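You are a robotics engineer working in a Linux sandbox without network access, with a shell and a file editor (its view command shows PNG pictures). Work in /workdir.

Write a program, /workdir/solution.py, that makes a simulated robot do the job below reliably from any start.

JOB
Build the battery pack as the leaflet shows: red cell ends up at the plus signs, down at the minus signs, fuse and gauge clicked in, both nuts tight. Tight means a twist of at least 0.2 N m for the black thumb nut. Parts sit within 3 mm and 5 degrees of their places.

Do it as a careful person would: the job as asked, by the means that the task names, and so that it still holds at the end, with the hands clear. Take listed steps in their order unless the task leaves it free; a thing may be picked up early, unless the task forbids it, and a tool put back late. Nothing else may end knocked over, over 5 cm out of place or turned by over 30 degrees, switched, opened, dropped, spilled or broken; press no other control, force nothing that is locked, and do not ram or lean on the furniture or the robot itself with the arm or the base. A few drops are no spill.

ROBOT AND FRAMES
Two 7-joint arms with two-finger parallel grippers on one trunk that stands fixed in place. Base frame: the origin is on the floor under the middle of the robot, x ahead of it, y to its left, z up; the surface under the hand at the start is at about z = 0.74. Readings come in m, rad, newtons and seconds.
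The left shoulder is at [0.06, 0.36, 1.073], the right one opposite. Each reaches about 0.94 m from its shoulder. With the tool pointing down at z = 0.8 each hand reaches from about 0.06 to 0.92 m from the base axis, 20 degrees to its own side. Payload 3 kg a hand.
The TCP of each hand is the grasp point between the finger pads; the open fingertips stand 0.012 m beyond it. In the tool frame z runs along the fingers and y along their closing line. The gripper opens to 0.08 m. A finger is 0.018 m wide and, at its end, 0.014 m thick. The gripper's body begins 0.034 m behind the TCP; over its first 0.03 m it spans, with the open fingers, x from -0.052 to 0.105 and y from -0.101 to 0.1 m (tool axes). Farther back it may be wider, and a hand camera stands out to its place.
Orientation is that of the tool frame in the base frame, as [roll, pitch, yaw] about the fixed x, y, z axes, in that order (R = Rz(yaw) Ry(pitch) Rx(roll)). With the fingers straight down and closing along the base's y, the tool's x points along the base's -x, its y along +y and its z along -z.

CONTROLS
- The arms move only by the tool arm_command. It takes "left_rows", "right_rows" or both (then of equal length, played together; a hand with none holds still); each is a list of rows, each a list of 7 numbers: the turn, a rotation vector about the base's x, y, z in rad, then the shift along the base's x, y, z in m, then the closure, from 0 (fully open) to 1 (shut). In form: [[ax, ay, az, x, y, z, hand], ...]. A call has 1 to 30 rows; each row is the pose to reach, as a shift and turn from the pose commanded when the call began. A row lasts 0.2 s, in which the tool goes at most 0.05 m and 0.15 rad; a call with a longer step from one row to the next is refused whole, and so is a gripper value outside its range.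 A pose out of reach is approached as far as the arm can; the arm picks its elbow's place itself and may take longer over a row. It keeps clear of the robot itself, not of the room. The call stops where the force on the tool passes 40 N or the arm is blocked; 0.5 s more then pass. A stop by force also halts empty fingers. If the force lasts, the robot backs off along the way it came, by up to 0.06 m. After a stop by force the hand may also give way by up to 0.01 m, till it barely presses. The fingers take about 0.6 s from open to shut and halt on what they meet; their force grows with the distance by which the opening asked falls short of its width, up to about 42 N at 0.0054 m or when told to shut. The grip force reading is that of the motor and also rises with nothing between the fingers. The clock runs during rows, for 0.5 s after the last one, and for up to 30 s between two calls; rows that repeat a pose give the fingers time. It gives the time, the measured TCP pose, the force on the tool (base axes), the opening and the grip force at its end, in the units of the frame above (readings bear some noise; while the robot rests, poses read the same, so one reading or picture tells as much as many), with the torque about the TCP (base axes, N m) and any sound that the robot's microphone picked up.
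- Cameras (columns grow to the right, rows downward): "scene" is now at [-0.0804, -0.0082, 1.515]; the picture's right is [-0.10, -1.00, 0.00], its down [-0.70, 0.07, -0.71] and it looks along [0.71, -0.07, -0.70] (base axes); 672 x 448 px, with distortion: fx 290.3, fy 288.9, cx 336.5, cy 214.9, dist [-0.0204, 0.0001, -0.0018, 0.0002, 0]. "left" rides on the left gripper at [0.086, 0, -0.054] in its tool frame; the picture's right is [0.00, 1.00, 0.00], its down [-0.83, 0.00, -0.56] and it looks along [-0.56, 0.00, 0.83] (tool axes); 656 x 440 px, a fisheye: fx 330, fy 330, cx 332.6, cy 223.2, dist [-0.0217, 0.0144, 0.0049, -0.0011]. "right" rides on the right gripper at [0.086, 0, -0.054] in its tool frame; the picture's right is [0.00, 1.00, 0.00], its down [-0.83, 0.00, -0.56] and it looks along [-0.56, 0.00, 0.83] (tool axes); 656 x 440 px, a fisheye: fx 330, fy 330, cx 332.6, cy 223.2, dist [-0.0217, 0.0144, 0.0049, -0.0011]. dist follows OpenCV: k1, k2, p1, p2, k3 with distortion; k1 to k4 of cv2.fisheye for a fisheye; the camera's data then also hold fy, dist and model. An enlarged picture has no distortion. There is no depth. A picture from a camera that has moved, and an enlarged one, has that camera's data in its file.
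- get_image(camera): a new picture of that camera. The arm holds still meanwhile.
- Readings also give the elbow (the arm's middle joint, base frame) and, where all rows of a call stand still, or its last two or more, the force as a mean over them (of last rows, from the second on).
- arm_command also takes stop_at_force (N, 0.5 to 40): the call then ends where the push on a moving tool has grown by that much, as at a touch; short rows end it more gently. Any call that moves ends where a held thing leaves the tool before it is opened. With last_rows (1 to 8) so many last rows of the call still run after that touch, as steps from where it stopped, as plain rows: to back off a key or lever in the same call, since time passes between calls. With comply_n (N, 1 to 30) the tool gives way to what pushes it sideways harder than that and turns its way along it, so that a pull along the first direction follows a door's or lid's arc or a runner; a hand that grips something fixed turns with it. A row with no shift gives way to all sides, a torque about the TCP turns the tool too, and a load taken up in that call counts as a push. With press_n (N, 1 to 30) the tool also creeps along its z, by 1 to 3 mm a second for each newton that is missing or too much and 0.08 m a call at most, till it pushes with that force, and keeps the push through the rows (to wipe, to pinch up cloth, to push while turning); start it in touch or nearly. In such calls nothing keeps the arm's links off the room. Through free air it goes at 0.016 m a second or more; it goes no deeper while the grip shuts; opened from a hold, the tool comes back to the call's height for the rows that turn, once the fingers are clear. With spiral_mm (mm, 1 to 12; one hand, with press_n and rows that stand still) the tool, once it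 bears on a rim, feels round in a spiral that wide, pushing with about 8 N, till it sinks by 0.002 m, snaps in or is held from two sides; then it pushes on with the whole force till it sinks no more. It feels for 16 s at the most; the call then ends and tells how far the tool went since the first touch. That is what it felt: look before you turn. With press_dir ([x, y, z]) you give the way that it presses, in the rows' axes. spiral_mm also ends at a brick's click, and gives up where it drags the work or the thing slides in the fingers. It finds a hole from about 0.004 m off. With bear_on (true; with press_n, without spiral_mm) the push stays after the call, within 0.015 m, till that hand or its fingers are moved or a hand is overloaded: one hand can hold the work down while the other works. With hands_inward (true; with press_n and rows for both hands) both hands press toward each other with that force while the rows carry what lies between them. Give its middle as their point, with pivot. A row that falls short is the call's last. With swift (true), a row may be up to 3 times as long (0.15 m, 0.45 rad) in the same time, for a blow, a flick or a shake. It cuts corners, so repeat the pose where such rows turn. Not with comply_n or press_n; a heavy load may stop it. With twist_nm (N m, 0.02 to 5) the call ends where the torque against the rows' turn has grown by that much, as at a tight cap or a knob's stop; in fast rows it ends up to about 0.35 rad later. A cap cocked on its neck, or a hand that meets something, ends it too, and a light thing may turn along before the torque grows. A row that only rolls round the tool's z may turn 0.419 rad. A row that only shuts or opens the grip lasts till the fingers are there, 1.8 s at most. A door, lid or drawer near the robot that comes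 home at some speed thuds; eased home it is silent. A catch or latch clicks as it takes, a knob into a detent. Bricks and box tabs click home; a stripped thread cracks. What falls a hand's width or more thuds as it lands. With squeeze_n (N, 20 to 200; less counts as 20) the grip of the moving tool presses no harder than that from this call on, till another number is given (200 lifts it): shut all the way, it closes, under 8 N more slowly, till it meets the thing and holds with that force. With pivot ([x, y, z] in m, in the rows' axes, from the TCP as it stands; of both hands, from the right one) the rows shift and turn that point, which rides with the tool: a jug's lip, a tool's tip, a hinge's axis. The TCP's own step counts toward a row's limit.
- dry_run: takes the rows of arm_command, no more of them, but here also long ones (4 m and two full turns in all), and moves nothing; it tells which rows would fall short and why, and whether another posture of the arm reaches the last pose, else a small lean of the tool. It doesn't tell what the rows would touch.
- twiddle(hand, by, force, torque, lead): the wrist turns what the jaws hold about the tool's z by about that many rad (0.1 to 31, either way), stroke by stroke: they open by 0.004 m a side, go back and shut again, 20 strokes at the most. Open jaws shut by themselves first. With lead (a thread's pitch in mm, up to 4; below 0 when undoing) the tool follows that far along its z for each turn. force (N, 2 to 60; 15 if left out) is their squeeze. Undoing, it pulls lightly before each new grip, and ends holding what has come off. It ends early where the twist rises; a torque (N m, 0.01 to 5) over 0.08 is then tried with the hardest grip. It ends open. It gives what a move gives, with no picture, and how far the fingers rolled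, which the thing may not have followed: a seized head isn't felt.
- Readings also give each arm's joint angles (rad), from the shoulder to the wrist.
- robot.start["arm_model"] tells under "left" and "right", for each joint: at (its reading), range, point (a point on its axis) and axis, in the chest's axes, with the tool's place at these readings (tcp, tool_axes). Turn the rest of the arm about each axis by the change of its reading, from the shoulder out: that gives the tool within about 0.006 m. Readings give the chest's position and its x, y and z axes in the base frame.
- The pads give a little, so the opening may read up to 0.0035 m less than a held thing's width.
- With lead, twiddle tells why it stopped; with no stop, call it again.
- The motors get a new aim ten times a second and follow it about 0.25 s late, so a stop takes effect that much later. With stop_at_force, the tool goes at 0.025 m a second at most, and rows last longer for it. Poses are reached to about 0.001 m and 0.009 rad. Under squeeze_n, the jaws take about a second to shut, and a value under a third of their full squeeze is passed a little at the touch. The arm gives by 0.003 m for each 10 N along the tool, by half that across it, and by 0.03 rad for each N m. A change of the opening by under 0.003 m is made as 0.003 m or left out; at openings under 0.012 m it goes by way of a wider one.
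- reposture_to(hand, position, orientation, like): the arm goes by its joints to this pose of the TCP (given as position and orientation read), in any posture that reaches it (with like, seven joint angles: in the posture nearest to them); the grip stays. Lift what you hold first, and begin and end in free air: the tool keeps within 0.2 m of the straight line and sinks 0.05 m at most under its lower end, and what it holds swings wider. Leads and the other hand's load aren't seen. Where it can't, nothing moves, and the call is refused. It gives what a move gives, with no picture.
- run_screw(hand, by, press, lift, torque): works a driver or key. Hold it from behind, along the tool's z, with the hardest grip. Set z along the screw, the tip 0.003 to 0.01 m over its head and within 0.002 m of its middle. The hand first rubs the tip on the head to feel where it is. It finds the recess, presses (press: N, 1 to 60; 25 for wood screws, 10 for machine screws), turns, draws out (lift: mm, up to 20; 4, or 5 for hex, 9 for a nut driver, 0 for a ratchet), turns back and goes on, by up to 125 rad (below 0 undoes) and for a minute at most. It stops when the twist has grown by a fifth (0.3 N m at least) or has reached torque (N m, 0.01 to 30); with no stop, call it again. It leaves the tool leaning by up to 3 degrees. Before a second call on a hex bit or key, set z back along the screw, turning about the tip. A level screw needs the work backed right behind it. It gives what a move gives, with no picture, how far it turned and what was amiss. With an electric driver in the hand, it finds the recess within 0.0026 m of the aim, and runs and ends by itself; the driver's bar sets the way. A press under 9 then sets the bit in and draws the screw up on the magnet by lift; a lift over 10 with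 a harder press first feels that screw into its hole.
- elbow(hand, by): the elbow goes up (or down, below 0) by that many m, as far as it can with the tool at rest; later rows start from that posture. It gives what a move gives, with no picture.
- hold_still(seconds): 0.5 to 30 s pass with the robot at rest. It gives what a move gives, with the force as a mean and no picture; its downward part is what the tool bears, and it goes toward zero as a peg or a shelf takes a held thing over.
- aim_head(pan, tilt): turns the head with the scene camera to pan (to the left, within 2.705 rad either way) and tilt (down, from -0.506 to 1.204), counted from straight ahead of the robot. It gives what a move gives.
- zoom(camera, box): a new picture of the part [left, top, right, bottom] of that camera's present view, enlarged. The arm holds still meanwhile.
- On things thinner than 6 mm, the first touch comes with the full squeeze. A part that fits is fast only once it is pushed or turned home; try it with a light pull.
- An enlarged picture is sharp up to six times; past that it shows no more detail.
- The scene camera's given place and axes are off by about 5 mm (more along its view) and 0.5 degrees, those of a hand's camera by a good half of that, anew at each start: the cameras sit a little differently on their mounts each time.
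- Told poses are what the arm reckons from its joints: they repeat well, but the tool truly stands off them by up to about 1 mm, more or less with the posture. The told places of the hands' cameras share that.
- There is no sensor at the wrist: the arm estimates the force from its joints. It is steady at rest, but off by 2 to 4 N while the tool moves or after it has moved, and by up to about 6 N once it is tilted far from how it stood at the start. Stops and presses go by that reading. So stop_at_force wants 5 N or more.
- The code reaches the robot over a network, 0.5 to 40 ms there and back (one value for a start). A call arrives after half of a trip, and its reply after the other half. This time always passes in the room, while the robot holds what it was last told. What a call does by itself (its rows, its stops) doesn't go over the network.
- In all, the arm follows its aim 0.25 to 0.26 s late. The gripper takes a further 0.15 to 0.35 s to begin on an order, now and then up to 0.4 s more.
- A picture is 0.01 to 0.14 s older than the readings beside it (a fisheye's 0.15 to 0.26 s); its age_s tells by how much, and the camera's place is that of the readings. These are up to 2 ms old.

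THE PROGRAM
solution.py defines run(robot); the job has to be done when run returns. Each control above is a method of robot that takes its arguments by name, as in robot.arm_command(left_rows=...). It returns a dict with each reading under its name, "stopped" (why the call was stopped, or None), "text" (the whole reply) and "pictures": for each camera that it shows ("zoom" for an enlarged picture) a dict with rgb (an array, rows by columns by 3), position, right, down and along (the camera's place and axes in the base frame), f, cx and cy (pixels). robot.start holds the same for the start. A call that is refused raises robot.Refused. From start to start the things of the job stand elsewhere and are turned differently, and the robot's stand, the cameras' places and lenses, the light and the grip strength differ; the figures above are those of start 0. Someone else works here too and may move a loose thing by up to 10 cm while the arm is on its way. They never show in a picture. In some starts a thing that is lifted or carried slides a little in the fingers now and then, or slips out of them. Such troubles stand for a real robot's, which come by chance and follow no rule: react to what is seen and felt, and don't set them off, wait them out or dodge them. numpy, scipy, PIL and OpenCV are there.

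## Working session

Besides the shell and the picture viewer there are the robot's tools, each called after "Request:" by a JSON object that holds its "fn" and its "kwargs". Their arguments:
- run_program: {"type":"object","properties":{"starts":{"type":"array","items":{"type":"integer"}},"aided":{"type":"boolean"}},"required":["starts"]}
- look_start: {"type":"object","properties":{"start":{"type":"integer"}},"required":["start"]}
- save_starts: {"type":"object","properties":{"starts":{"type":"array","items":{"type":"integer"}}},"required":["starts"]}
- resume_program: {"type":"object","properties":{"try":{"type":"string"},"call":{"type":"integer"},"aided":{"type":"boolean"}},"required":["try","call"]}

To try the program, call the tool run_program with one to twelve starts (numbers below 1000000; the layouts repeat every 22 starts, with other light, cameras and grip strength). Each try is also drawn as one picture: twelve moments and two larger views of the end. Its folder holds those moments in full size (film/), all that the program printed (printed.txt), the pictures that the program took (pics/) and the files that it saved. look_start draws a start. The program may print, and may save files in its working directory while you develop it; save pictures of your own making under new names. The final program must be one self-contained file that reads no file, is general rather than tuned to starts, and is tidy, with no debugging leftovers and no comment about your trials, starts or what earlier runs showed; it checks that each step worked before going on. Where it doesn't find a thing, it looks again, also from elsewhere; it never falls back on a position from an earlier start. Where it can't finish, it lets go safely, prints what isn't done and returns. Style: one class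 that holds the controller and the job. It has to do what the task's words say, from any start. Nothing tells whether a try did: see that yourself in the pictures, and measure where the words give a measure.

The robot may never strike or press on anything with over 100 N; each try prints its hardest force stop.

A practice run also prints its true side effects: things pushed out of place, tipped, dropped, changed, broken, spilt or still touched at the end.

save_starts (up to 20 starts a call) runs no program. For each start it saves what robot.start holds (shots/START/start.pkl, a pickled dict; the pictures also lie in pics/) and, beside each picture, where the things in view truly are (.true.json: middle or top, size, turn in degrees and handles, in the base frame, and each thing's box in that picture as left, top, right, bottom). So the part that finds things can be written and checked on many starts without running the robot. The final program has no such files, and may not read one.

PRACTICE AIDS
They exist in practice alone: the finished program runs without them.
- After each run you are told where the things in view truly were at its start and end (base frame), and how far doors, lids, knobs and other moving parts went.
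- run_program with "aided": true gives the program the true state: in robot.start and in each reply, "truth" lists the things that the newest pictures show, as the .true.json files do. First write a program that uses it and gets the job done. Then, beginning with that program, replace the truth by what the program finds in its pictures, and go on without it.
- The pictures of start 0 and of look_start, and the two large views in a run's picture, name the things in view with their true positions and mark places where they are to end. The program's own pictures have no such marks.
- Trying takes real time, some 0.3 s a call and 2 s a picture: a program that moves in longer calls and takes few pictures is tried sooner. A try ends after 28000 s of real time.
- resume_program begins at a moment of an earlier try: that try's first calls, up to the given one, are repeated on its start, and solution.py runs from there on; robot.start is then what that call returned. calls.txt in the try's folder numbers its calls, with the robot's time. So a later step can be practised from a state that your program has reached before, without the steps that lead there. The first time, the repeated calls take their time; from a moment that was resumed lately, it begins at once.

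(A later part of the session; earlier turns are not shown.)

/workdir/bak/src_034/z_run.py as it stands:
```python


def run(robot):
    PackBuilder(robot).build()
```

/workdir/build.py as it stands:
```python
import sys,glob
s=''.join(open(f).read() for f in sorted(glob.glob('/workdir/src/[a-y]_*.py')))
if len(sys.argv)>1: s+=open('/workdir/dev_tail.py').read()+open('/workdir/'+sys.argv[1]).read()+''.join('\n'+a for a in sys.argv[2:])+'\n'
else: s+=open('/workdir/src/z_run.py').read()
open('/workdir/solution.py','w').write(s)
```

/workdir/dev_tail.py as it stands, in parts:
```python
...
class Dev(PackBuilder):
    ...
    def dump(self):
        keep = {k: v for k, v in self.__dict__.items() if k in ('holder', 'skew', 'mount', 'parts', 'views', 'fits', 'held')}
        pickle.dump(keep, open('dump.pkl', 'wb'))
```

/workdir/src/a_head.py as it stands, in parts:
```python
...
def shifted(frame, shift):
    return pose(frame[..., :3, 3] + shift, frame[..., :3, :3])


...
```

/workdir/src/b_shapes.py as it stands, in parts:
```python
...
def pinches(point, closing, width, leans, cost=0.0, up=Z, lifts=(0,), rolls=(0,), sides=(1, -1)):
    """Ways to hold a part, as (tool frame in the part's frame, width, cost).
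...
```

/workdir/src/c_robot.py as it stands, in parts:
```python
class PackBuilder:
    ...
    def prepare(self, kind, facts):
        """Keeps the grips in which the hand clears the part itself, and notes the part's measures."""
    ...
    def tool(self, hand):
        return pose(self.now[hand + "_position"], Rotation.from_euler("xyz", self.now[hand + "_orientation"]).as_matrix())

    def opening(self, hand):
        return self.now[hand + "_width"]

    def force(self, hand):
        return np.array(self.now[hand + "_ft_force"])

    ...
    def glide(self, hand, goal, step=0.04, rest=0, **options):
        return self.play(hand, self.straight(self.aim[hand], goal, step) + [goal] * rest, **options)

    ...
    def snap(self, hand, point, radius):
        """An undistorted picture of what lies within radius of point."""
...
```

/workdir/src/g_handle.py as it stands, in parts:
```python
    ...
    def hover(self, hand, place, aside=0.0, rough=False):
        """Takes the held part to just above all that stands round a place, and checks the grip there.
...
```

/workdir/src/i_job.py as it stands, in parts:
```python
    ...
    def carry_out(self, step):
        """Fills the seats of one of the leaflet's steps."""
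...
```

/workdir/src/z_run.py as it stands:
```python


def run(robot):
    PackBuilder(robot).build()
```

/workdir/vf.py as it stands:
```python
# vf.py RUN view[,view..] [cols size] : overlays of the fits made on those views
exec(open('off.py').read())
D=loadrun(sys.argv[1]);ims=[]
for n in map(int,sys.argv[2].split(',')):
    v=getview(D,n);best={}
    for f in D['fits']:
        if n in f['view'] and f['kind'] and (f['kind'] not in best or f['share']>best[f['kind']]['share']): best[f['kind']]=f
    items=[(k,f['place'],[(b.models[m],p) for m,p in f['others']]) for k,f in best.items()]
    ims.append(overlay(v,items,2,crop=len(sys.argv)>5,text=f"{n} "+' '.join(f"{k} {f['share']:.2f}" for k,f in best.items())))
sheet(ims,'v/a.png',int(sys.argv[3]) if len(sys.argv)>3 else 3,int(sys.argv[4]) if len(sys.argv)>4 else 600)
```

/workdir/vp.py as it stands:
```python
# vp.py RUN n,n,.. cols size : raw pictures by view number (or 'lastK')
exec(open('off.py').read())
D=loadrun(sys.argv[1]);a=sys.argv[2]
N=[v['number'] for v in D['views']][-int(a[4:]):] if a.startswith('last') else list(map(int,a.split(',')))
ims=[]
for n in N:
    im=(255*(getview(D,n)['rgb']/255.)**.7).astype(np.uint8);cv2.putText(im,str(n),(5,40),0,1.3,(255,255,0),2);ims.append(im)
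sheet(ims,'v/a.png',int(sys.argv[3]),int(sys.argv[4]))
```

```bash
cd /workdir; for s in 0 1 2 3 4 5 6 7 8 9 10; do echo -n "$s: "; grep -h "  grip \|slipped" runs/035_start$s/log.txt | python -c "
import sys,re,numpy as np
o=[]
for l in sys.stdin:
    if 'slipped' in l: o.append('SLIP');continue
    k=l.split()[3];v=[np.array(x.split(),float) for x in re.findall(r'\[([-\d\. ]+)\]',l)]
    o.append(k[:2]+(f'({v[0][0]:.1f},{v[0][2]:.1f}|{v[1][0]:.0f},{v[1][1]:.0f},{v[1][2]:.0f})' if abs(v[0]).max()>1.2 or abs(v[1]).max()>2 else ''))
print(' '.join(o))"; done; grep -h "grip_force" -r runs/035_start0/* | head -3; ls runs/035_start0 | head -30
```

```text
0: ce ce ce ce ce ce ce SLIP SLIP
1: ho li ho ho ho ho ho ho ce ce ce ce ce ce(-0.2,1.4|-0,-1,0) ce ce fr li li bo
2: ce SLIP SLIP ce
3: ce ce ce ce ce ce(-0.1,-1.6|-1,0,0) ce SLIP ce(1.9,-0.8|-1,0,-0) fr li(0.3,4.9|0,-0,-0) li bo(1.7,0.3|0,-0,-0) fu(-1.3,0.8|-2,-3,-0) fu(-2.9,2.4|-0,6,0)
4: ce ce ce ce ce ce(1.9,-0.5|-0,0,-0) ce ce ce ce fr fr li
5: li ce ce ce(-1.7,1.9|0,1,-0) ce ce ce ce ce(-1.4,2.8|0,1,-0) fr fr li li(1.3,-0.7|-0,-0,0) bo fu
6: ce ce ce(-1.3,1.5|1,1,-0) ce ce ce(1.5,-1.2|1,0,0) ce(2.7,-1.5|-0,-0,0) ce fr li li bo fu(0.1,-0.5|-2,1,1) fu(-0.5,1.4|-0,-0,-0) fu(-0.1,-0.6|4,-0,-1) fu(-1.0,-2.3|2,-0,-1) fu(-0.6,-0.5|4,-0,-1) fu(-0.5,-0.6|3,-0,-1) fu
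7: ce ce ce ce ce ce ce SLIP
8: ce ce ce ce ce ce ce(-1.7,0.6|-1,-0,-0) ce fr li li bo fu(0.5,0.9|3,2,0) fu(1.6,-2.0|2,1,-1)
9: ce ce SLIP ce
10: SLIP ce(1.3,0.3|1,-0,0) ce ce
calls.txt
dump.pkl
film
film.png
log.txt
pics
printed.txt
solution.py
state100.pkl
state113.pkl
state126.pkl
state139.pkl
state158.pkl
state291.pkl
state47.pkl
state60.pkl
state74.pkl
state87.pkl
```

View /workdir/runs/035_start2/film.png

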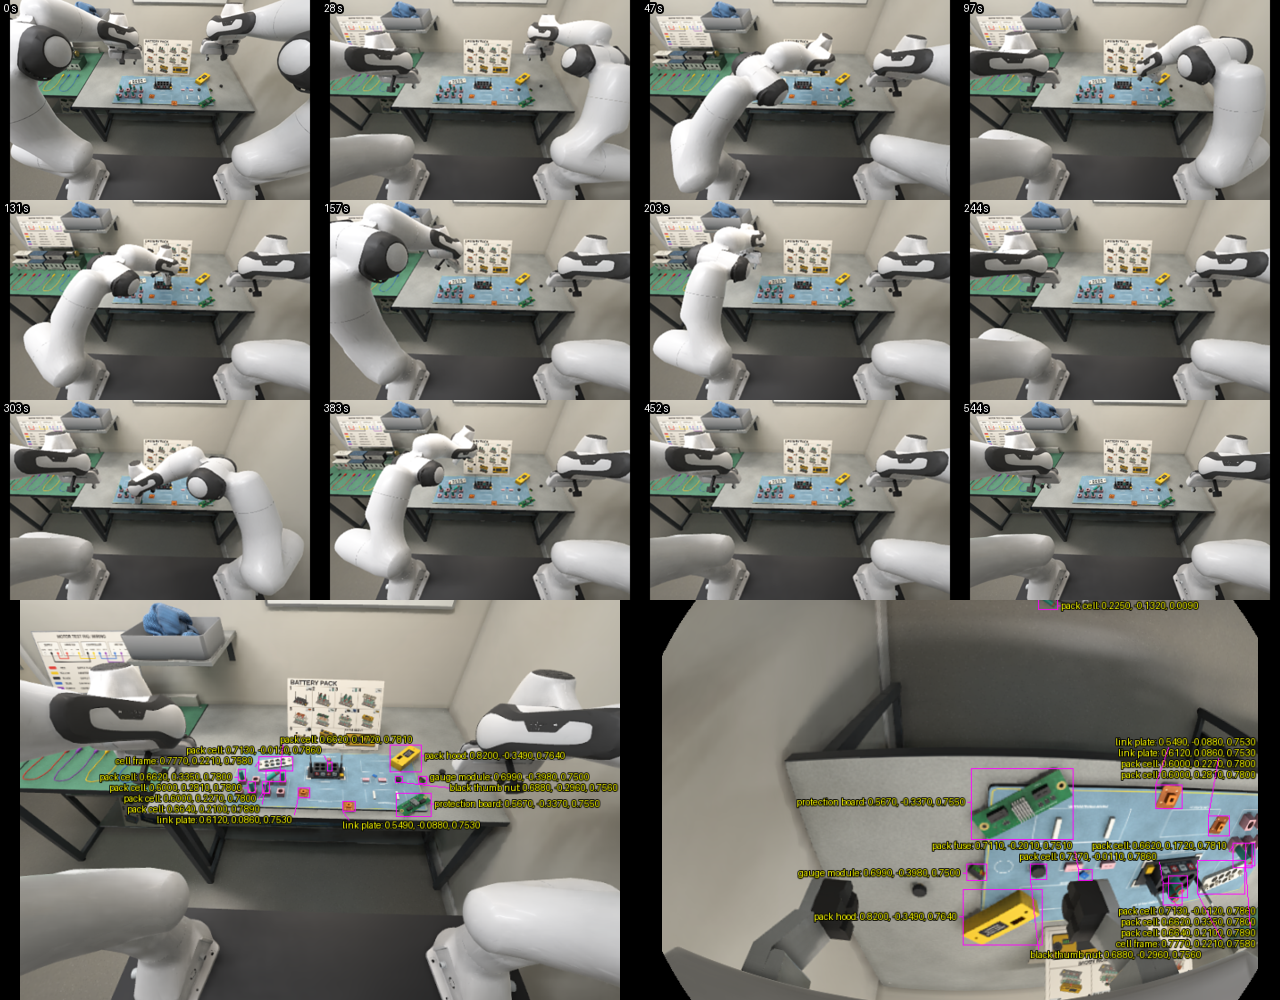

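```bash
cd /workdir; cat > t11.py <<'E'
def run(robot):
    b = Dev(robot, STATE)
    b.kinds['cell']['x']=1
    def deliver(hop):
        hand=hop['hand']
        print('gripped', b.opening(hand), b.now[hand+'_grip_force'])
        try:
            for k in range(8):
                b.glide(hand, shifted(b.aim[hand], 0.012*Z), 0.006)
                print(k, b.now['time'], b.opening(hand), b.now[hand+'_grip_force'], b.force(hand), b.now.get('heard'))
                b.snap(hand, b.tool(hand)[:3,3]-0.02*Z, 0.05)
            b.glide(hand, shifted(b.aim[hand], -0.06*Y), 0.02)
            print('side', b.now['time'], b.opening(hand), b.now[hand+'_grip_force'], b.force(hand), b.now.get('heard'))
        except RuntimeError as e:
            print(e, b.last['text'][:700]); b.snap(hand, b.tool(hand)[:3,3]-0.02*Z, 0.05)
        raise SystemExit
    b.deliver=deliver
    try: b.carry_out(1)
    except SystemExit: pass
    b.dump()
E
python build.py t11.py "STATE='/workdir/runs/035_start10/state47.pkl'"
```

```text
(no output)
```

Request:
{"fn": "resume_program", "kwargs": {"try": "035_start10", "call": 47}}

```text
start 10: the program ran to its end; ended at 122 s after 17 calls; force stops 0; side effects: none; picture: runs/036_start10/film.png
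truly, at the start (base frame, m): pack cell middle [0.617, 0.419, 0.78], turned 73.0 degrees; pack cell middle [0.65, 0.331, 0.78], turned -90.0 degrees; pack cell middle [0.65, 0.277, 0.78], turned -90.0 degrees; pack cell middle [0.658, 0.15, 0.78], turned -128.0 degrees; pack cell middle [0.712, 0.385, 0.78], turned -90.0 degrees; pack cell middle [0.712, 0.331, 0.78], turned -90.0 degrees; pack cell middle [0.739, 0.287, 0.78], turned -152.0 degrees; pack cell middle [0.712, 0.223, 0.78], turned -90.0 degrees; cell frame middle [0.806, 0.326, 0.758], turned 95.0 degrees; link plate middle [0.689, 0.048, 0.753], turned -142.0 degrees; link plate middle [0.6, 0.027, 0.753], turned 171.0 degrees; protection board middle [0.655, -0.185, 0.763], turned -90.0 degrees; pack hood middle [0.862, -0.261, 0.764], turned 66.0 degrees; pack fuse middle [0.822, -0.123, 0.751], turned 8.0 degrees; gauge module middle [0.743, -0.348, 0.75], turned 119.0 degrees; black thumb nut middle [0.738, -0.246, 0.756], turned -90.0 degrees
truly, at the end (base frame, m): pack cell middle [0.617, 0.419, 0.78], turned 73.0 degrees; pack cell middle [0.65, 0.331, 0.78], turned -90.0 degrees; pack cell middle [0.65, 0.277, 0.78], turned -90.0 degrees; pack cell middle [0.658, 0.15, 0.78], turned -128.0 degrees; pack cell middle [0.712, 0.385, 0.78], turned -90.0 degrees; pack cell middle [0.697, 0.301, 0.767], turned 99.0 degrees; pack cell middle [0.739, 0.287, 0.78], turned -152.0 degrees; pack cell middle [0.712, 0.223, 0.78], turned -90.0 degrees; cell frame middle [0.806, 0.326, 0.758], turned 95.0 degrees; link plate middle [0.689, 0.048, 0.753], turned -142.0 degrees; link plate middle [0.6, 0.027, 0.753], turned 171.0 degrees; protection board middle [0.655, -0.185, 0.763], turned -90.0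 degrees; pack hood middle [0.862, -0.261, 0.764], turned 66.0 degrees; pack fuse middle [0.822, -0.123, 0.751], turned 8.0 degrees; gauge module middle [0.743, -0.348, 0.75], turned 119.0 degrees; black thumb nut middle [0.738, -0.246, 0.756], turned -90.0 degrees
[54] gripped 0.0175 26.7
[55] 0 117.0 0.0175 26.8 [ 0.8 -0.7 -1.8] None
[57] 1 118.1 0.0175 26.7 [ 0.3 -0.2 -2.4] None
[59] 2 119.2 0.0175 27.4 [ 1.1 -0.9 -2.3] None
[61] 3 120.3 0.0175 26.8 [ 1.2 -0.5 -2.9] None
[63] the cell slipped out of the fingers time: 121.8
left_position: [0.7124, 0.3319, 0.8736]
left_orientation: [-3.138, 0.0, 2.358]
left_ft_force: [0.5, 0.1, -1.5]
left_ft_torque: [0.15, -0.02, -0.04]
left_width: 0.0
left_grip_force: 19.0
left_joint angles: [0.279, 0.576, -0.26, 1.803, 0.202, 0.791, -0.867]
left_elbow: [0.296, 0.3151, 1.294]
right_position: [0.4201, -0.3996, 1.0303]
right_orientation: [3.14, 0.002, -3.142]
right_ft_force: [1.9, 0.2, 0.9]
right_ft_torque: [-0.06, 0.35, -0.04]
right_width: 0.0799
right_grip_force: 0.1
right_joint angles: [0.079, -0.539, -0.188, 2.705, -0.115, 0.97, -0.017]
right_elbow: [-0.0309, -0.383, 1.386]
left joints allow a turn about the tool's z of: [3.491, -3.316]
chest position: [0.0001, 0.
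```

```bash
cd /workdir; python vp.py 036_start10 last5 5 300
```

```text
(no output)
```

View /workdir/v/a.png

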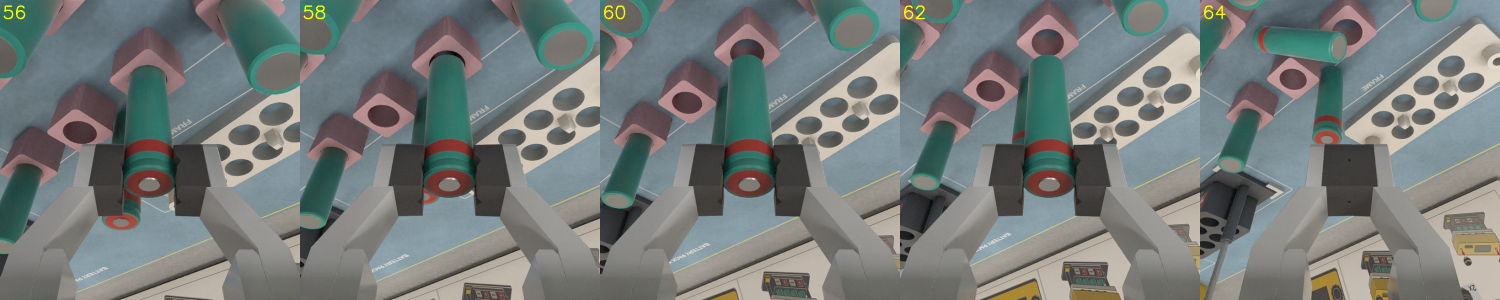

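```bash
cd /workdir; cat > t12.py <<'E'
def run(robot):
    b = Dev(robot, STATE)
    f=b.kinds['cell']; f['lifts']=(28,)
    f['firm']=[grip for up in (Z, -Z) for lean in (0,7,-7,14,-14) for grip in pinches(up * 3, Y, 18.4, [lean], up=up, sides=[1])]
    b.prepare('cell',f)
    def deliver(hop):
        hand=hop['hand']
        print('gripped', b.opening(hand), b.now[hand+'_grip_force'])
        try:
            b.snap(hand, b.tool(hand)[:3,3]-0.02*Z, 0.05)
            b.hover(hand, hop['place'])
            print('arrived', b.opening(hand), b.now[hand+'_grip_force'])
        except RuntimeError as e:
            print(e); b.snap(hand, b.tool(hand)[:3,3]-0.02*Z, 0.05)
        raise SystemExit
    b.deliver=deliver
    try: b.carry_out(1)
    except SystemExit: pass
    b.dump()
E
python build.py t12.py "STATE='/workdir/runs/035_start10/state47.pkl'"
```

```text
(no output)
```

Request:
{"fn": "resume_program", "kwargs": {"try": "035_start10", "call": 47}}

```text
start 10: the program ran to its end; ended at 120 s after 10 calls; force stops 0; side effects: pack cell is still touched; picture: runs/037_start10/film.png
truly, at the start (base frame, m): pack cell middle [0.617, 0.419, 0.78], turned 73.0 degrees; pack cell middle [0.65, 0.331, 0.78], turned -90.0 degrees; pack cell middle [0.65, 0.277, 0.78], turned -90.0 degrees; pack cell middle [0.658, 0.15, 0.78], turned -128.0 degrees; pack cell middle [0.712, 0.385, 0.78], turned -90.0 degrees; pack cell middle [0.712, 0.331, 0.78], turned -90.0 degrees; pack cell middle [0.739, 0.287, 0.78], turned -152.0 degrees; pack cell middle [0.712, 0.223, 0.78], turned -90.0 degrees; cell frame middle [0.806, 0.326, 0.758], turned 95.0 degrees; link plate middle [0.689, 0.048, 0.753], turned -142.0 degrees; link plate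 middle [0.6, 0.027, 0.753], turned 171.0 degrees; protection board middle [0.655, -0.185, 0.763], turned -90.0 degrees; pack hood middle [0.862, -0.261, 0.764], turned 66.0 degrees; pack fuse middle [0.822, -0.123, 0.751], turned 8.0 degrees; gauge module middle [0.743, -0.348, 0.75], turned 119.0 degrees; black thumb nut middle [0.738, -0.246, 0.756], turned -90.0 degrees
truly, at the end (base frame, m): pack cell middle [0.617, 0.419, 0.78], turned 73.0 degrees; pack cell middle [0.65, 0.331, 0.78], turned -90.0 degrees; pack cell middle [0.65, 0.277, 0.78], turned -90.0 degrees; pack cell middle [0.658, 0.15, 0.78], turned -128.0 degrees; pack cell middle [0.712, 0.385, 0.78], turned -90.0 degrees; pack cell middle [0.763, 0.039, 0.827], turned -120.0 degrees; pack cell middle [0.739, 0.287, 0.78], turned -152.0 degrees; pack cell middle [0.712, 0.223, 0.78], turned -90.0 degrees; cell frame middle [0.806, 0.326, 0.758], turned 95.0 degrees; link plate middle [0.689, 0.048, 0.753], turned -142.0 degrees; link plate middle [0.6, 0.027, 0.753], turned 171.0 degrees; protection board middle [0.655, -0.185, 0.763], turned -90.0 degrees; pack hood middle [0.862, -0.261, 0.764], turned 66.0 degrees; pack fuse middle [0.822, -0.123, 0.751], turned 8.0 degrees; gauge module middle [0.743, -0.348, 0.75], turned 119.0 degrees; black thumb nut middle [0.738, -0.246, 0.756], turned -90.0 degrees
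[54] gripped 0.0178 26.9
[57] arrived 0.0178 27.1
```

```bash
cd /workdir; cat runs/037_start10/log.txt | cut -c1-200
```

```text
[47 102s] STATE 47 
[47 102s] HOP cell left goal  cost 0.00 lean 0 0 from [-280.5  -63.    32.5] tilt 0.0 yaw 0.0 real 1
[50 110s]     fit cell v 50 0.74 moved [ 0.6 -0.   0. ] [-0. -0.  0.]
[52 113s]   lower  short -0.31 xy [-0.1 -0.2] F [ 0.7 -0.2 -0.3]
[53 115s]   lower  short 0.39 xy [-0.2 -0.1] F [ 0.8 -1.5 -0.7]
[54 116s]   jaws 0.00 -> 17.80
PRINT gripped 0.0178 26.9
[57 120s]   grip cell v 57 best 0.71 n 15 moved [1.1 0.1 0.2] [-0.1 -0.   0.1]
PRINT arrived 0.0178 27.1
```

```bash
cd /workdir; sed -n '1,/HOP cell/p' runs/035_start1/log.txt | grep -v "STATE\|jaws" | cut -c1-170 | head -90
```

```text
[7 13s]   elbow right 12.88 [ 0.1  0.7  0.3  1.5  0.   0.8 -1. ] tool moved 0.63
[45 100s]   study fuse [127.8  81.    1.7] tilt 89.7 yaw -63.3 0.64
[49 109s]   study gauge [267.5 113.5   5. ] tilt 89.3 yaw -168.5 0.59
[49 109s] HOP holder left stage  cost 3.02 lean 0 0 from [0. 0. 0.] tilt 0.0 yaw -0.0 real 246
[52 123s]     fit holder v 52 0.84 moved [-0.1 -0.4 -0.2] [ 0.1 -0.1 -0. ]
[54 126s]   lower  short 0.41 xy [-0.2  0.1] F [ 1.6 -0.7  1.4]
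[55 127s]   lower  short -0.49 xy [0.1 0.1] F [ 1.8 -0.8  1.4]
[58 132s]   grip holder v 58 best 0.84 n 1 moved [-0.6 -0.1  0.6] [-0.2 -0.1  0.1]
[60 136s]   lower STOP short 3.45 xy [ 0.9 -0.3] F [ 1.6 -0.8 -0.8]
[63 139s]   locate v 63 0.87 [ -79.8 -109.3   -0.4] tilt 0.1 yaw -59.9 off 0.77
[63 139s]   ended [ -79.8 -109.3   -0.4] tilt 0.1 yaw -59.9 
[63 139s] HOP link right stage  cost 4.06 lean 30 30 from [20.5 82.6  0. ] tilt 0.0 yaw 127.2 real 279
[66 148s]     fit link v 66 0.90 moved [-0.3 -0.3 -0.1] [-0.   0.   0.3]
[68 152s]   lower  short 0.29 xy [ 0.6 -0.5] F [ 0.1 -1.8  2.5]
[69 153s]   lower  short 0.29 xy [0.3 0.2] F [-0.7 -2.3  2.7]
[72 158s]   grip link v 72 best 0.95 n 1 moved [0.1 0.  1. ] [ 0.  -0.2  0.3]
[74 161s]   lower STOP short 2.99 xy [0.8 0.2] F [-0.9 -1.7  1.9]
[77 164s]   locate v 77 0.95 [  39.4 -139.3   -0.8] tilt 0.1 yaw 120.0 off 1.23
[77 164s]   ended [  39.4 -139.3   -0.8] tilt 0.1 yaw 120.0 
[77 164s] HOP holder left goal  cost 0.01 lean 0 0 from [ -79.8 -109.3   -0.4] tilt 0.1 yaw -59.9 real 306
[80 175s]     fit holder v 80 0.86 moved [ 0.1 -0.5 -0. ] [-0.2 -0.   0. ]
[82 178s]   lower  short -0.53 xy [-0.   0.1] F [ 1.  -2.   0.8]
[83 180s]   lower  short -0.33 xy [0.2 0.4] F [ 2.1 -1.5  1.2]
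[86 185s]   grip holder v 86 best 0.82 n 1 moved [ 0.5 -0.2  0.8] [-0.2  0.2  0.1]
[88 188s]   lower STOP short 7.27 xy [-0.6  0.5] F [ 1.5 -1.1 -2.1]
[91 191s]   locate v 91 0.85 [-1.2 -0.7  1.7] tilt 1.6 yaw 0.2 off 1.75
[96 203s]   elbow right 20.07 [ 0.7  1.  -0.4  1.   0.2  1.2  1.2] tool moved 0.77
[98 204s]   locate v 94 98 0.81 [-2.  -0.6  1.6] tilt 1.7 yaw 0.2 off 1.65
[98 204s]   ended [-2.  -0.6  1.6] tilt 1.7 yaw 0.2 
[98 204s] HOP holder right goal  cost 0.02 lean 2 0 from [-2.  -0.6  1.6] tilt 1.7 yaw 0.2 real 338
[100 207s]     fit holder v 100 0.80 moved [-0.4 -0.3 -0.4] [-0.2 -0.1 -0.1]
[102 210s]   lower  short -0.06 xy [ 0.4 -0.5] F [-0.8 -1.8  3. ]
[103 212s]   lower  short 0.44 xy [ 0.5 -0.4] F [-0.2 -1.6  2.7]
[106 214s]   grip holder v 106 best 0.80 n 1 moved [ 0.2 -0.1  0.6] [ 0.2 -0.1 -0.2]
[108 218s]   lower STOP short 6.83 xy [ 0.  -0.7] F [ 0.8 -1.6 -1.3]
[111 220s]   locate v 111 0.82 [0.4 0.8 2.9] tilt 0.1 yaw -0.2 off 3.04
[115 227s]   locate v 113 115 0.61 [0.7 1.1 3.2] tilt 0.1 yaw -0.1 off 3.42
[115 227s]   ended [0.7 1.1 3.2] tilt 0.1 yaw -0.1 
[115 227s] HOP holder left goal  cost 0.02 lean 0 0 from [0.7 1.1 3.2] tilt 0.1 yaw -0.1 real 360
[118 235s]     fit holder v 118 0.82 moved [-0.3 -0.6 -0.1] [ 0.  -0.1 -0.2]
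[120 238s]   lower  short -0.20 xy [0.3 0.2] F [ 0.7 -1.   2.1]
[121 240s]   lower  short -0.00 xy [ 0.2 -0.3] F [ 1.6 -1.3  1.2]
[124 243s]   grip holder v 124 best 0.82 n 1 moved [-0.3 -0.6 -0.1] [-0.   0.1 -0.3]
[126 246s]   lower STOP short 7.18 xy [ 0.3 -0.2] F [ 2.3  0.5 -0.3]
[129 249s]   locate v 129 0.84 [-0.3  0.9  1.3] tilt 3.6 yaw 0.1 off 2.98
[134 262s]   elbow right 15.61 [ 0.7  1.  -0.3  1.   0.1  1.2  1.3] tool moved 0.36
[136 263s]   locate v 132 136 0.73 [-1.   0.9  1.4] tilt 3.5 yaw 0.1 off 3.10
[136 263s]   ended [-1.   0.9  1.4] tilt 3.5 yaw 0.1 
[136 263s] HOP holder right goal  cost 0.03 lean 4 0 from [-1.   0.9  1.4] tilt 3.5 yaw 0.1 real 388
[138 266s]     fit holder v 138 0.79 moved [-0.3 -0.2 -0.5] [-0.  -0.1 -0. ]
[140 269s]   lower  short -0.06 xy [-0.1 -0.3] F [-0.5 -2.1  1.1]
[141 270s]   lower  short -0.46 xy [ 0.1 -0.2] F [-1.8 -2.2  1.1]
[144 273s]   grip holder v 144 best 0.81 n 1 moved [-0.1 -0.4  0.1] [0.2 0.2 0.2]
[146 276s]   lower STOP short 7.16 xy [-0.2 -0.5] F [-0.9 -0.5 -0.3]
[149 279s]   locate v 149 0.85 [ 0.2 -0.2  1.5] tilt 1.6 yaw 0.4 off 2.11
[153 286s]   locate v 151 153 0.64 [0.5 0.3 1.3] tilt 1.6 yaw 0.5 off 1.72
[153 286s]   ended [0.5 0.3 1.3] tilt 1.6 yaw 0.5 
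[153 286s] HOP holder left goal  cost 0.02 lean 2 0 from [0.5 0.3 1.3] tilt 1.6 yaw 0.5 real 411
[156 294s]     fit holder v 156 0.86 moved [-0.7 -1.5  0.9] [ 0.1 -0.1 -0. ]
[158 297s]   lower  short -0.51 xy [-0.2 -0.3] F [ 1.4 -0.9  2. ]
[159 298s]   lower  short -0.01 xy [-0.2 -0. ] F [ 1.  -1.   2.1]
[162 301s]   grip holder v 162 best 0.83 n 1 moved [-0.8 -0.4  1. ] [-0.   0.1 -0.1]
[164 305s]   lower STOP short 5.80 xy [0.  0.6] F [ 1.7 -1.1 -1.1]
[167 308s]   locate v 167 0.88 [ 0.2 -0.7  1.7] tilt 3.5 yaw -0.3 off 3.22
[172 320s]   elbow right 28.86 [ 0.8  1.  -0.5  0.9  0.3  1.2  1.2] tool moved 0.59
[174 321s]   locate v 170 174 0.53 [ 0.4 -1.4  0.6] tilt 4.0 yaw -0.3 off 2.70
[174 321s]   ended [ 0.4 -1.4  0.6] tilt 4.0 yaw -0.3 
[174 321s] HOP holder left goal  cost 0.05 lean 3 7 from [ 0.4 -1.4  0.6] tilt 4.0 yaw -0.3 real 440
[176 327s]   reposture_to right 3.23 [-0.1 -0.5 -0.1  2.7 -0.1  1.  -0.1] tool moved 0.80
[178 331s]     fit holder v 178 0.87 moved [ 1.  -0.1  1.1] [ 0.3 -0.6  0.1]
[180 334s]   lower  short -0.05 xy [ 0.1 -0.3] F [ 1.2 -0.3  0.9]
[181 336s]   lower  short 0.45 xy [ 0.2 -0.1] F [ 1.7 -0.7  0.8]
[184 338s]   grip holder v 184 best 0.86 n 1 moved [-0.1 -0.6  0.6] [-0.   0.1 -0.1]
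[186 342s]   lower STOP short 6.91 xy [ 0.1 -0. ] F [ 2.5 -0.5 -1.1]
[189 344s]   locate v 189 0.88 [-1.3  0.5  1.2] tilt 1.4 yaw 0.1 off 1.20
[189 344s]   ended [-1.3  0.5  1.2] tilt 1.4 yaw 0.1 built
[189 344s] HOP cell right goal  cost 0.00 lean 0 1 from [-145.8 -165.    32.5] tilt 0.0 yaw 90.0 real 458
```

```bash
cd /workdir; for s in 5 8 6 3; do echo "== $s";  sed -n '/HOP fuse/,$p' runs/035_start$s/log.txt | grep -v "STATE\|jaws\|lower" | cut -c1-190 | head -42; done
```

```text
== 5
[241 469s] HOP fuse right stage  cost 15.12 lean 39 40 from [126.1 -40.3   3.6] tilt 89.2 yaw 18.3 real 596
[243 474s]     fit fuse v 243 0.74 moved [-0.4 -0.1 -0. ] [-0.   0.   0.4]
[250 485s]   grip fuse v 250 best 0.94 n 1 moved [-1.  -0.2  1.2] [-1.6  1.3 -0.8]
[255 492s]   locate v 255 0.96 [-100.5 -130.5    1.7] tilt 89.0 yaw -30.0 off 1.14
[255 492s]   ended [-100.5 -130.5    1.7] tilt 89.0 yaw -30.0 
PRINT Stopped: there is no way to fit the fuse. Not done: fuse, gauge, hood, thumb nuts.
PRINT real 621 sim 499 calls 256
== 8
[216 408s] HOP fuse right stage rough cost 10.77 lean 23 22 from [197.7 -26.    2.1] tilt 89.1 yaw -40.9 real 495
[218 412s]     fit fuse v 218 0.77 moved [-0.2  0.7 -0. ] [-0. -0. -1.]
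[225 423s]   grip fuse v 225 best 0.73 n 1 moved [ 0.5 -0.5  0.9] [2.7 1.5 0.5]
[230 430s]   locate v 230 0.85 [ 71.2 -91.1   2.1] tilt 89.5 yaw -121.5 off 1.76
[230 430s]   ended [ 71.2 -91.1   2.1] tilt 89.5 yaw -121.5 
[230 430s] HOP fuse left stage  cost 9.77 lean 14 15 from [ 71.2 -91.1   2.1] tilt 89.5 yaw -121.5 real 516
[233 438s]     fit fuse v 233 0.92 moved [-0.7 -0.5 -0. ] [ 0.  -0.   0.7]
[240 446s]   grip fuse v 240 best 0.95 n 1 moved [ 1.6 -0.1 -2. ] [ 2.2  0.8 -1.2]
[245 452s]   locate v 245 0.93 [ 70.5 -90.1   1.9] tilt 88.4 yaw -120.5 off 1.01
[245 452s]   ended [ 70.5 -90.1   1.9] tilt 88.4 yaw -120.5 
PRINT Stopped: there is no way to fit the fuse. Not done: fuse, gauge, hood, thumb nuts.
PRINT real 545 sim 459 calls 246
== 6
[222 423s] HOP fuse right stage  cost 10.07 lean 14 15 from [128.2 -72.1   3.3] tilt 89.1 yaw 176.1 real 504
[224 428s]     fit fuse v 224 0.88 moved [ 0.1  0.4 -0. ] [ 0. -0. -0.]
[231 440s]   grip fuse v 231 best 0.85 n 1 moved [ 0.1  0.7 -0.5] [-2.2  0.6  1.3]
[236 446s]   locate v 236 0.96 [  80.3 -130.2    2.4] tilt 89.9 yaw 61.8 off 0.46
[236 446s]   ended [  80.3 -130.2    2.4] tilt 89.9 yaw 61.8 
[236 446s] HOP fuse right stage  cost 9.84 lean 0 0 from [  80.3 -130.2    2.4] tilt 89.9 yaw 61.8 real 526
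[238 448s]     fit fuse v 238 0.96 moved [ 0.2 -0.1 -0. ] [ 0.  -0.  -0.1]
[245 456s]   grip fuse v 245 best 0.74 n 1 moved [-0.5  0.4  1.4] [-0.1 -0.2 -0.1]
[250 462s]   locate v 250 0.96 [  80.7 -130.     2.3] tilt 89.8 yaw 60.0 off 0.77
[250 462s]   ended [  80.7 -130.     2.3] tilt 89.8 yaw 60.0 
[250 462s] HOP fuse right stage  cost 9.84 lean 0 0 from [  80.7 -130.     2.3] tilt 89.8 yaw 60.0 real 544
[252 464s]     fit fuse v 252 0.95 moved [0.1 0.2 0. ] [ 0. -0.  0.]
[259 472s]   grip fuse v 259 best 0.72 n 15 moved [-0.1  0.6 -0.6] [ 3.9 -0.3 -1. ]
[264 478s]   locate v 264 0.96 [  80.1 -130.1    2.3] tilt 89.7 yaw 59.1 off 0.37
[264 478s]   ended [  80.1 -130.1    2.3] tilt 89.7 yaw 59.1 
[264 478s] HOP fuse right stage  cost 9.84 lean 0 0 from [  80.1 -130.1    2.3] tilt 89.7 yaw 59.1 real 561
[266 480s]     fit fuse v 266 0.95 moved [-0.2 -0.2 -0. ] [-0.  0. -0.]
[273 488s]   grip fuse v 273 best 0.74 n 15 moved [-1.   0.4 -2.3] [ 2.4 -0.3 -0.9]
[278 495s]   locate v 278 0.96 [  79.8 -130.8    2.3] tilt 89.7 yaw 59.5 off 0.93
[278 495s]   ended [  79.8 -130.8    2.3] tilt 89.7 yaw 59.5 
[278 495s] HOP fuse right stage  cost 9.84 lean 0 0 from [  79.8 -130.8    2.3] tilt 89.7 yaw 59.5 real 577
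[280 496s]     fit fuse v 280 0.95 moved [-0.2 -0.  -0. ] [-0.  0. -0.]
[287 505s]   grip fuse v 287 best 0.71 n 15 moved [-0.6  0.7 -0.5] [ 4.1 -0.3 -1.2]
[292 511s]   locate v 292 0.97 [  79.8 -130.3    2. ] tilt 89.8 yaw 59.0 off 0.76
[292 511s]   ended [  79.8 -130.3    2. ] tilt 89.8 yaw 59.0 
[292 511s] HOP fuse right nest  cost 7.08 lean 46 38 from [  79.8 -130.3    2. ] tilt 89.8 yaw 59.0 real 594
PRINT no way for the right hand
[292 511s]   ended [  79.8 -130.3    2. ] tilt 89.8 yaw 59.0 
[292 511s] HOP fuse right nest  cost 9.08 lean 46 38 from [  79.8 -130.3    2. ] tilt 89.8 yaw 59.0 real 594
PRINT no way for the right hand
[292 511s]   ended [  79.8 -130.3    2. ] tilt 89.8 yaw 59.0 
[292 511s] HOP fuse right stage  cost 9.84 lean 0 0 from [  79.8 -130.3    2. ] tilt 89.8 yaw 59.0 real 595
[294 514s]     fit fuse v 294 0.96 moved [ 0.2 -0.   0. ] [ 0. -0.  0.]
[301 522s]   grip fuse v 301 best 0.74 n 4 moved [-0.5  0.5 -0.6] [ 2.7 -0.1 -0.7]
[306 528s]   locate v 306 0.96 [  80.1 -130.5    2.2] tilt 89.8 yaw 59.5 off 0.75
[306 528s]   ended [  80.1 -130.5    2.2] tilt 89.8 yaw 59.5 
[306 528s] HOP fuse right stage  cost 9.84 lean 0 0 from [  80.1 -130.5    2.2] tilt 89.8 yaw 59.5 real 610
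[308 530s]     fit fuse v 308 0.96 moved [ 0.2 -0.4 -0. ] [ 0. -0.  0.]
[315 538s]   grip fuse v 315 best 0.74 n 1 moved [-0.4  0.4 -0.9] [ 0.3 -0.   0.1]
[320 544s]   locate v 320 0.96 [  80.2 -129.9    1.9] tilt 89.8 yaw 60.0 off 0.83
[320 544s]   ended [  80.2 -129.9    1.9] tilt 89.8 yaw 60.0 
PRINT Stopped: there is no way to fit the fuse. Not done: fuse, gauge, hood, thumb nuts.
== 3
[230 434s] HOP fuse right stage rough cost 9.29 lean 22 22 from [191.1 -74.3   3.1] tilt 89.4 yaw 100.6 real 541
[232 441s]     fit fuse v 232 0.90 moved [-0.2 -0.3 -0. ] [ 0.  -0.  -0.1]
[239 451s]   ended [191.4 -74.4   3.1] tilt 89.4 yaw 100.6 
[239 451s] HOP fuse right stage rough cost 9.35 lean 21 22 from [191.4 -74.4   3.1] tilt 89.4 yaw 100.6 real 555
[241 457s]     fit fuse v 241 0.12 moved [-3.3  2.9 -0. ] [-0.  -0.  -6.1]
[241 457s] FORGET fuse [191.4 -74.4   3.1] tilt 89.4 yaw 100.6
PRINT FORGET fuse [191.4 -74.4   3.1] tilt 89.4 yaw 100.6
[247 467s]   study fuse [188.7 -83.7   3.6] tilt 89.2 yaw 113.9 0.74
[247 467s]   now fuse [188.7 -83.7   3.6] tilt 89.2 yaw 113.9 missing []
PRINT   now fuse [188.7 -83.7   3.6] tilt 89.2 yaw 113.9 missing []
[247 467s]   ended [191.4 -74.4   3.1] tilt 89.4 yaw 100.6 
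[247 467s] HOP fuse left stage rough cost 10.10 lean 22 22 from [188.7 -83.7   3.6] tilt 89.2 yaw 113.9 real 571
[251 480s]     fit fuse v 251 0.79 moved [ 0.5  1.  -0. ] [ 0.  -0.  -0.3]
[258 491s]   grip fuse v 258 best 0.85 n 1 moved [-1.3 -0.4  0.8] [-1.7 -2.8 -0.4]
[263 497s]   locate v 263 0.96 [-100.3 -140.9    2.4] tilt 89.9 yaw 178.5 off 1.01
[263 497s]   ended [-100.3 -140.9    2.4] tilt 89.9 yaw 178.5 
[263 497s] HOP fuse left nest  cost 6.65 lean 30 54 from [-100.3 -140.9    2.4] tilt 89.9 yaw 178.5 real 595
[265 505s]   elbow left 1.46 [ 0.9  0.6 -0.3  2.1 -1.4  0.1  2. ] tool moved 0.74
[267 506s]     fit fuse v 267 0.73 moved [ 0.8 -0.1 -0.1] [-0.   0.   0.2]
[275 521s]   grip fuse v 275 best 0.93 n 1 moved [-2.9  0.1  2.4] [-0.   5.7  0.1]
[276 521s]   line_up 0.88 tip [-0.1  0.5  3. ] [5.8 0.4 0.1] values [-0.5 -0.3 -0.2 -0.  -0.  -0.1 -0.1  0.1 -0.2  0.4 -0.   0.   0.   0.   0.   0.   0.   0. ]
[282 529s]   line_up 0.72 tip [ 0.3 -1.3  0.1] [-0.4 -0.   0. ] values [ 0.2  0.3  0.1 -0.1 -0.   0.1 -0.1 -0.1 -2.1 -0.   0.4 -0.  -0.4 -1.4  0.2  0.   0.1 -0. ]
[285 531s]   line_up 0.73 tip [ 0.  -0.8  0.7] [ 0.4 -0.5  0. ] values [-0.  -0.1  0.1 -0.   0.  -0.1  0.1 -0.   0.8 -0.3 -0.2  0.  -0.2 -1.5  0.4  0.1 -0.1  0. ]
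[295 540s]   fed 6.7:-0(-0.2,-0.1|0,3) 5.6:1(-0.1,-0.1|-1,4) 4.6:0(-0.2,0.1|-2,5) 3.6:2(-0.1,-0.2|-1,3) 2.6:1(-0.2,-0.1|1,3) 2.8:1(-0.1,-0.1|0,3) 1.5:1(-0.2,-0.2|-2,3) 0.9:2(0.5,0.2|0,5) 0.1
[295 540s]   feed -> True
[300 549s]   locate v 300 0.30 [165.  -38.3   9.4] tilt 0.5 yaw 0.0 off 2.02
[306 563s]   locate v 304 306 0.22 [165.9 -35.3  13.1] tilt 7.5 yaw -1.4 off 4.01
[306 563s] FORGET fuse [165.6 -35.7  12.5] tilt 6.1 yaw 0.1
PRINT FORGET fuse [165.6 -35.7  12.5] tilt 6.1 yaw 0.1
[312 572s]   study fuse [165.8 -26.7   3.2] tilt 87.6 yaw 0.6 0.24
[318 584s]   study fuse [170.4 -20.7   3. ] tilt 88.6 yaw -136.8 0.19
[330 603s]   elbow right 6.40 [ 0.5  0.4 -0.3  2.1 -0.   0.6  1. ] tool moved 0.35
[332 604s]   study fuse [167.  -27.1   3.6] tilt 86.6 yaw 176.8 0.24
[338 617s]   study fuse [168.7 -26.    3.3] tilt 86.2 yaw 17.4 0.19
[346 631s]   study fuse [170.5 -13.5   5.2] tilt 89.7 yaw -31.5 0.17
[382 688s]   study fuse [165.2 -14.5   2.3] tilt 81.8 yaw -172.4 0.19
[388 699s]   study fuse [166.2 -16.1   2.4] tilt 89.8 yaw -171.1 0.18
[417 743s]   now board [ 1.1  0.7 81.2] tilt 0.1 yaw -0.1 missing ['fuse']
PRINT   now board [ 1.1  0.7 81.2] tilt 0.1 yaw -0.1 missing ['fuse']
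[417 743s]   ended [165.6 -35.7  12.5] tilt 6.1 yaw 0.1 
PRINT Stopped: there is no way to fit the fuse. Not done: fuse, gauge, hood, thumb nuts.
PRINT real 816 sim 746 calls 418
```

```bash
cd /workdir; grep -A6 "fed " runs/035_start3/log.txt | cut -c1-500; python vf.py 035_start3 275,284,285,300,304,306 3 420
```

```text
[295 540s]   fed 6.7:-0(-0.2,-0.1|0,3) 5.6:1(-0.1,-0.1|-1,4) 4.6:0(-0.2,0.1|-2,5) 3.6:2(-0.1,-0.2|-1,3) 2.6:1(-0.2,-0.1|1,3) 2.8:1(-0.1,-0.1|0,3) 1.5:1(-0.2,-0.2|-2,3) 0.9:2(0.5,0.2|0,5) 0.1:2(0.5,0.2|-0,4)
[295 540s]   feed -> True
[296 542s]   jaws 26.60 -> 26.50
[300 549s]   locate v 300 0.30 [165.  -38.3   9.4] tilt 0.5 yaw 0.0 off 2.02
[306 563s]   locate v 304 306 0.22 [165.9 -35.3  13.1] tilt 7.5 yaw -1.4 off 4.01
[306 563s] FORGET fuse [165.6 -35.7  12.5] tilt 6.1 yaw 0.1
PRINT FORGET fuse [165.6 -35.7  12.5] tilt 6.1 yaw 0.1
```

View /workdir/v/a.png

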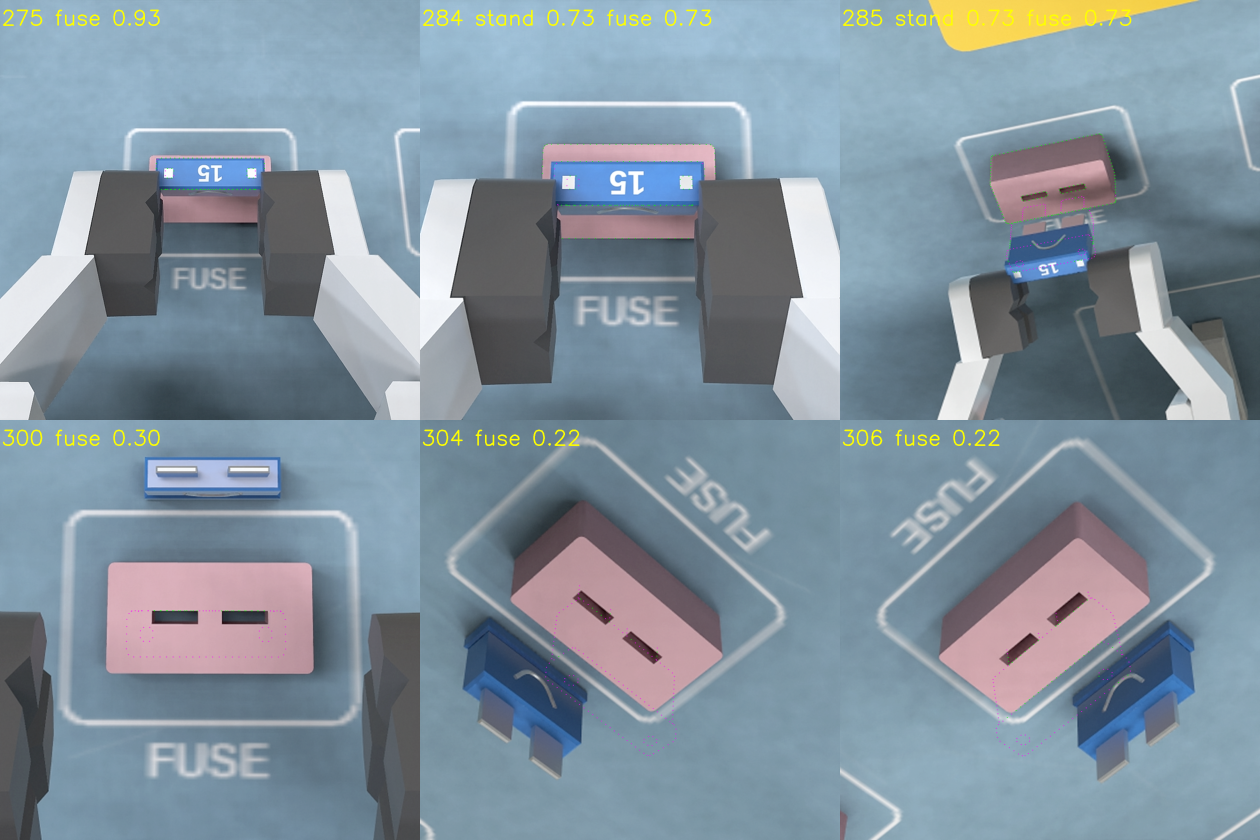

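```bash
cd /workdir; cat vf.py | head -30; python vf.py 035_start3 282,285 2 640 0.55; grep "^\[2[67]" runs/035_start3/log.txt | cut -c1-200
```

```text
# vf.py RUN view[,view..] [cols size] : overlays of the fits made on those views
exec(open('off.py').read())
D=loadrun(sys.argv[1]);ims=[]
for n in map(int,sys.argv[2].split(',')):
    v=getview(D,n);best={}
    for f in D['fits']:
        if n in f['view'] and f['kind'] and (f['kind'] not in best or f['share']>best[f['kind']]['share']): best[f['kind']]=f
    items=[(k,f['place'],[(b.models[m],p) for m,p in f['others']]) for k,f in best.items()]
    ims.append(overlay(v,items,2,crop=len(sys.argv)>5,text=f"{n} "+' '.join(f"{k} {f['share']:.2f}" for k,f in best.items())))
sheet(ims,'v/a.png',int(sys.argv[3]) if len(sys.argv)>3 else 3,int(sys.argv[4]) if len(sys.argv)>4 else 600)
[260 494s]   lower STOP short 4.81 xy [ 0.1 -0.5] F [ 2.6 -0.3  0.1]
[261 495s]   jaws 29.50 -> 30.00
[263 497s]   locate v 263 0.96 [-100.3 -140.9    2.4] tilt 89.9 yaw 178.5 off 1.01
[263 497s]   ended [-100.3 -140.9    2.4] tilt 89.9 yaw 178.5 
[263 497s] STATE 263 
[263 497s] HOP fuse left nest  cost 6.65 lean 30 54 from [-100.3 -140.9    2.4] tilt 89.9 yaw 178.5 real 595
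[265 505s]   elbow left 1.46 [ 0.9  0.6 -0.3  2.1 -1.4  0.1  2. ] tool moved 0.74
[267 506s]     fit fuse v 267 0.73 moved [ 0.8 -0.1 -0.1] [-0.   0.   0.2]
[269 510s]   lower  short 0.35 xy [0.3 0. ] F [2.1 0.3 2.2]
[270 511s]   lower  short 2.65 xy [ 0.  -0.9] F [1.4 1.9 5.9]
[272 513s]   jaws 0.00 -> 17.50
[275 521s]   grip fuse v 275 best 0.93 n 1 moved [-2.9  0.1  2.4] [-0.   5.7  0.1]
[276 521s]   line_up 0.88 tip [-0.1  0.5  3. ] [5.8 0.4 0.1] values [-0.5 -0.3 -0.2 -0.  -0.  -0.1 -0.1  0.1 -0.2  0.4 -0.   0.   0.   0.   0.   0.   0.   0. ]
```

View /workdir/v/a.png

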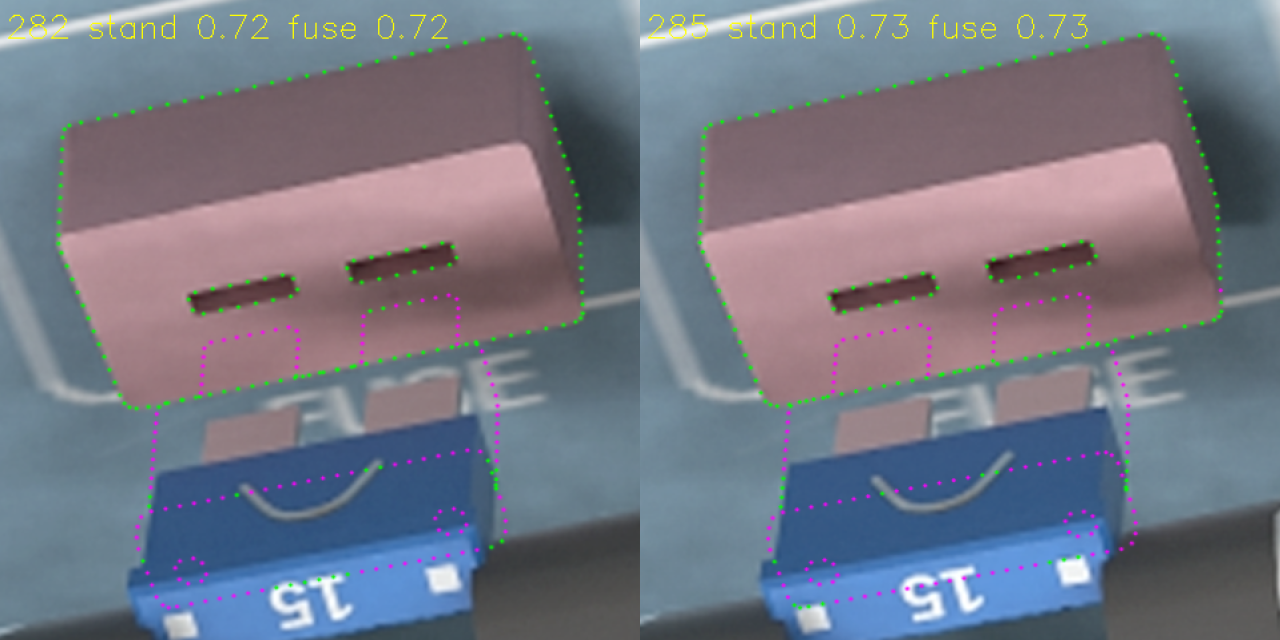

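```bash
cd /workdir; python vf.py 035_start1 63,66,86,91 2 640
```

```text
(no output)
```

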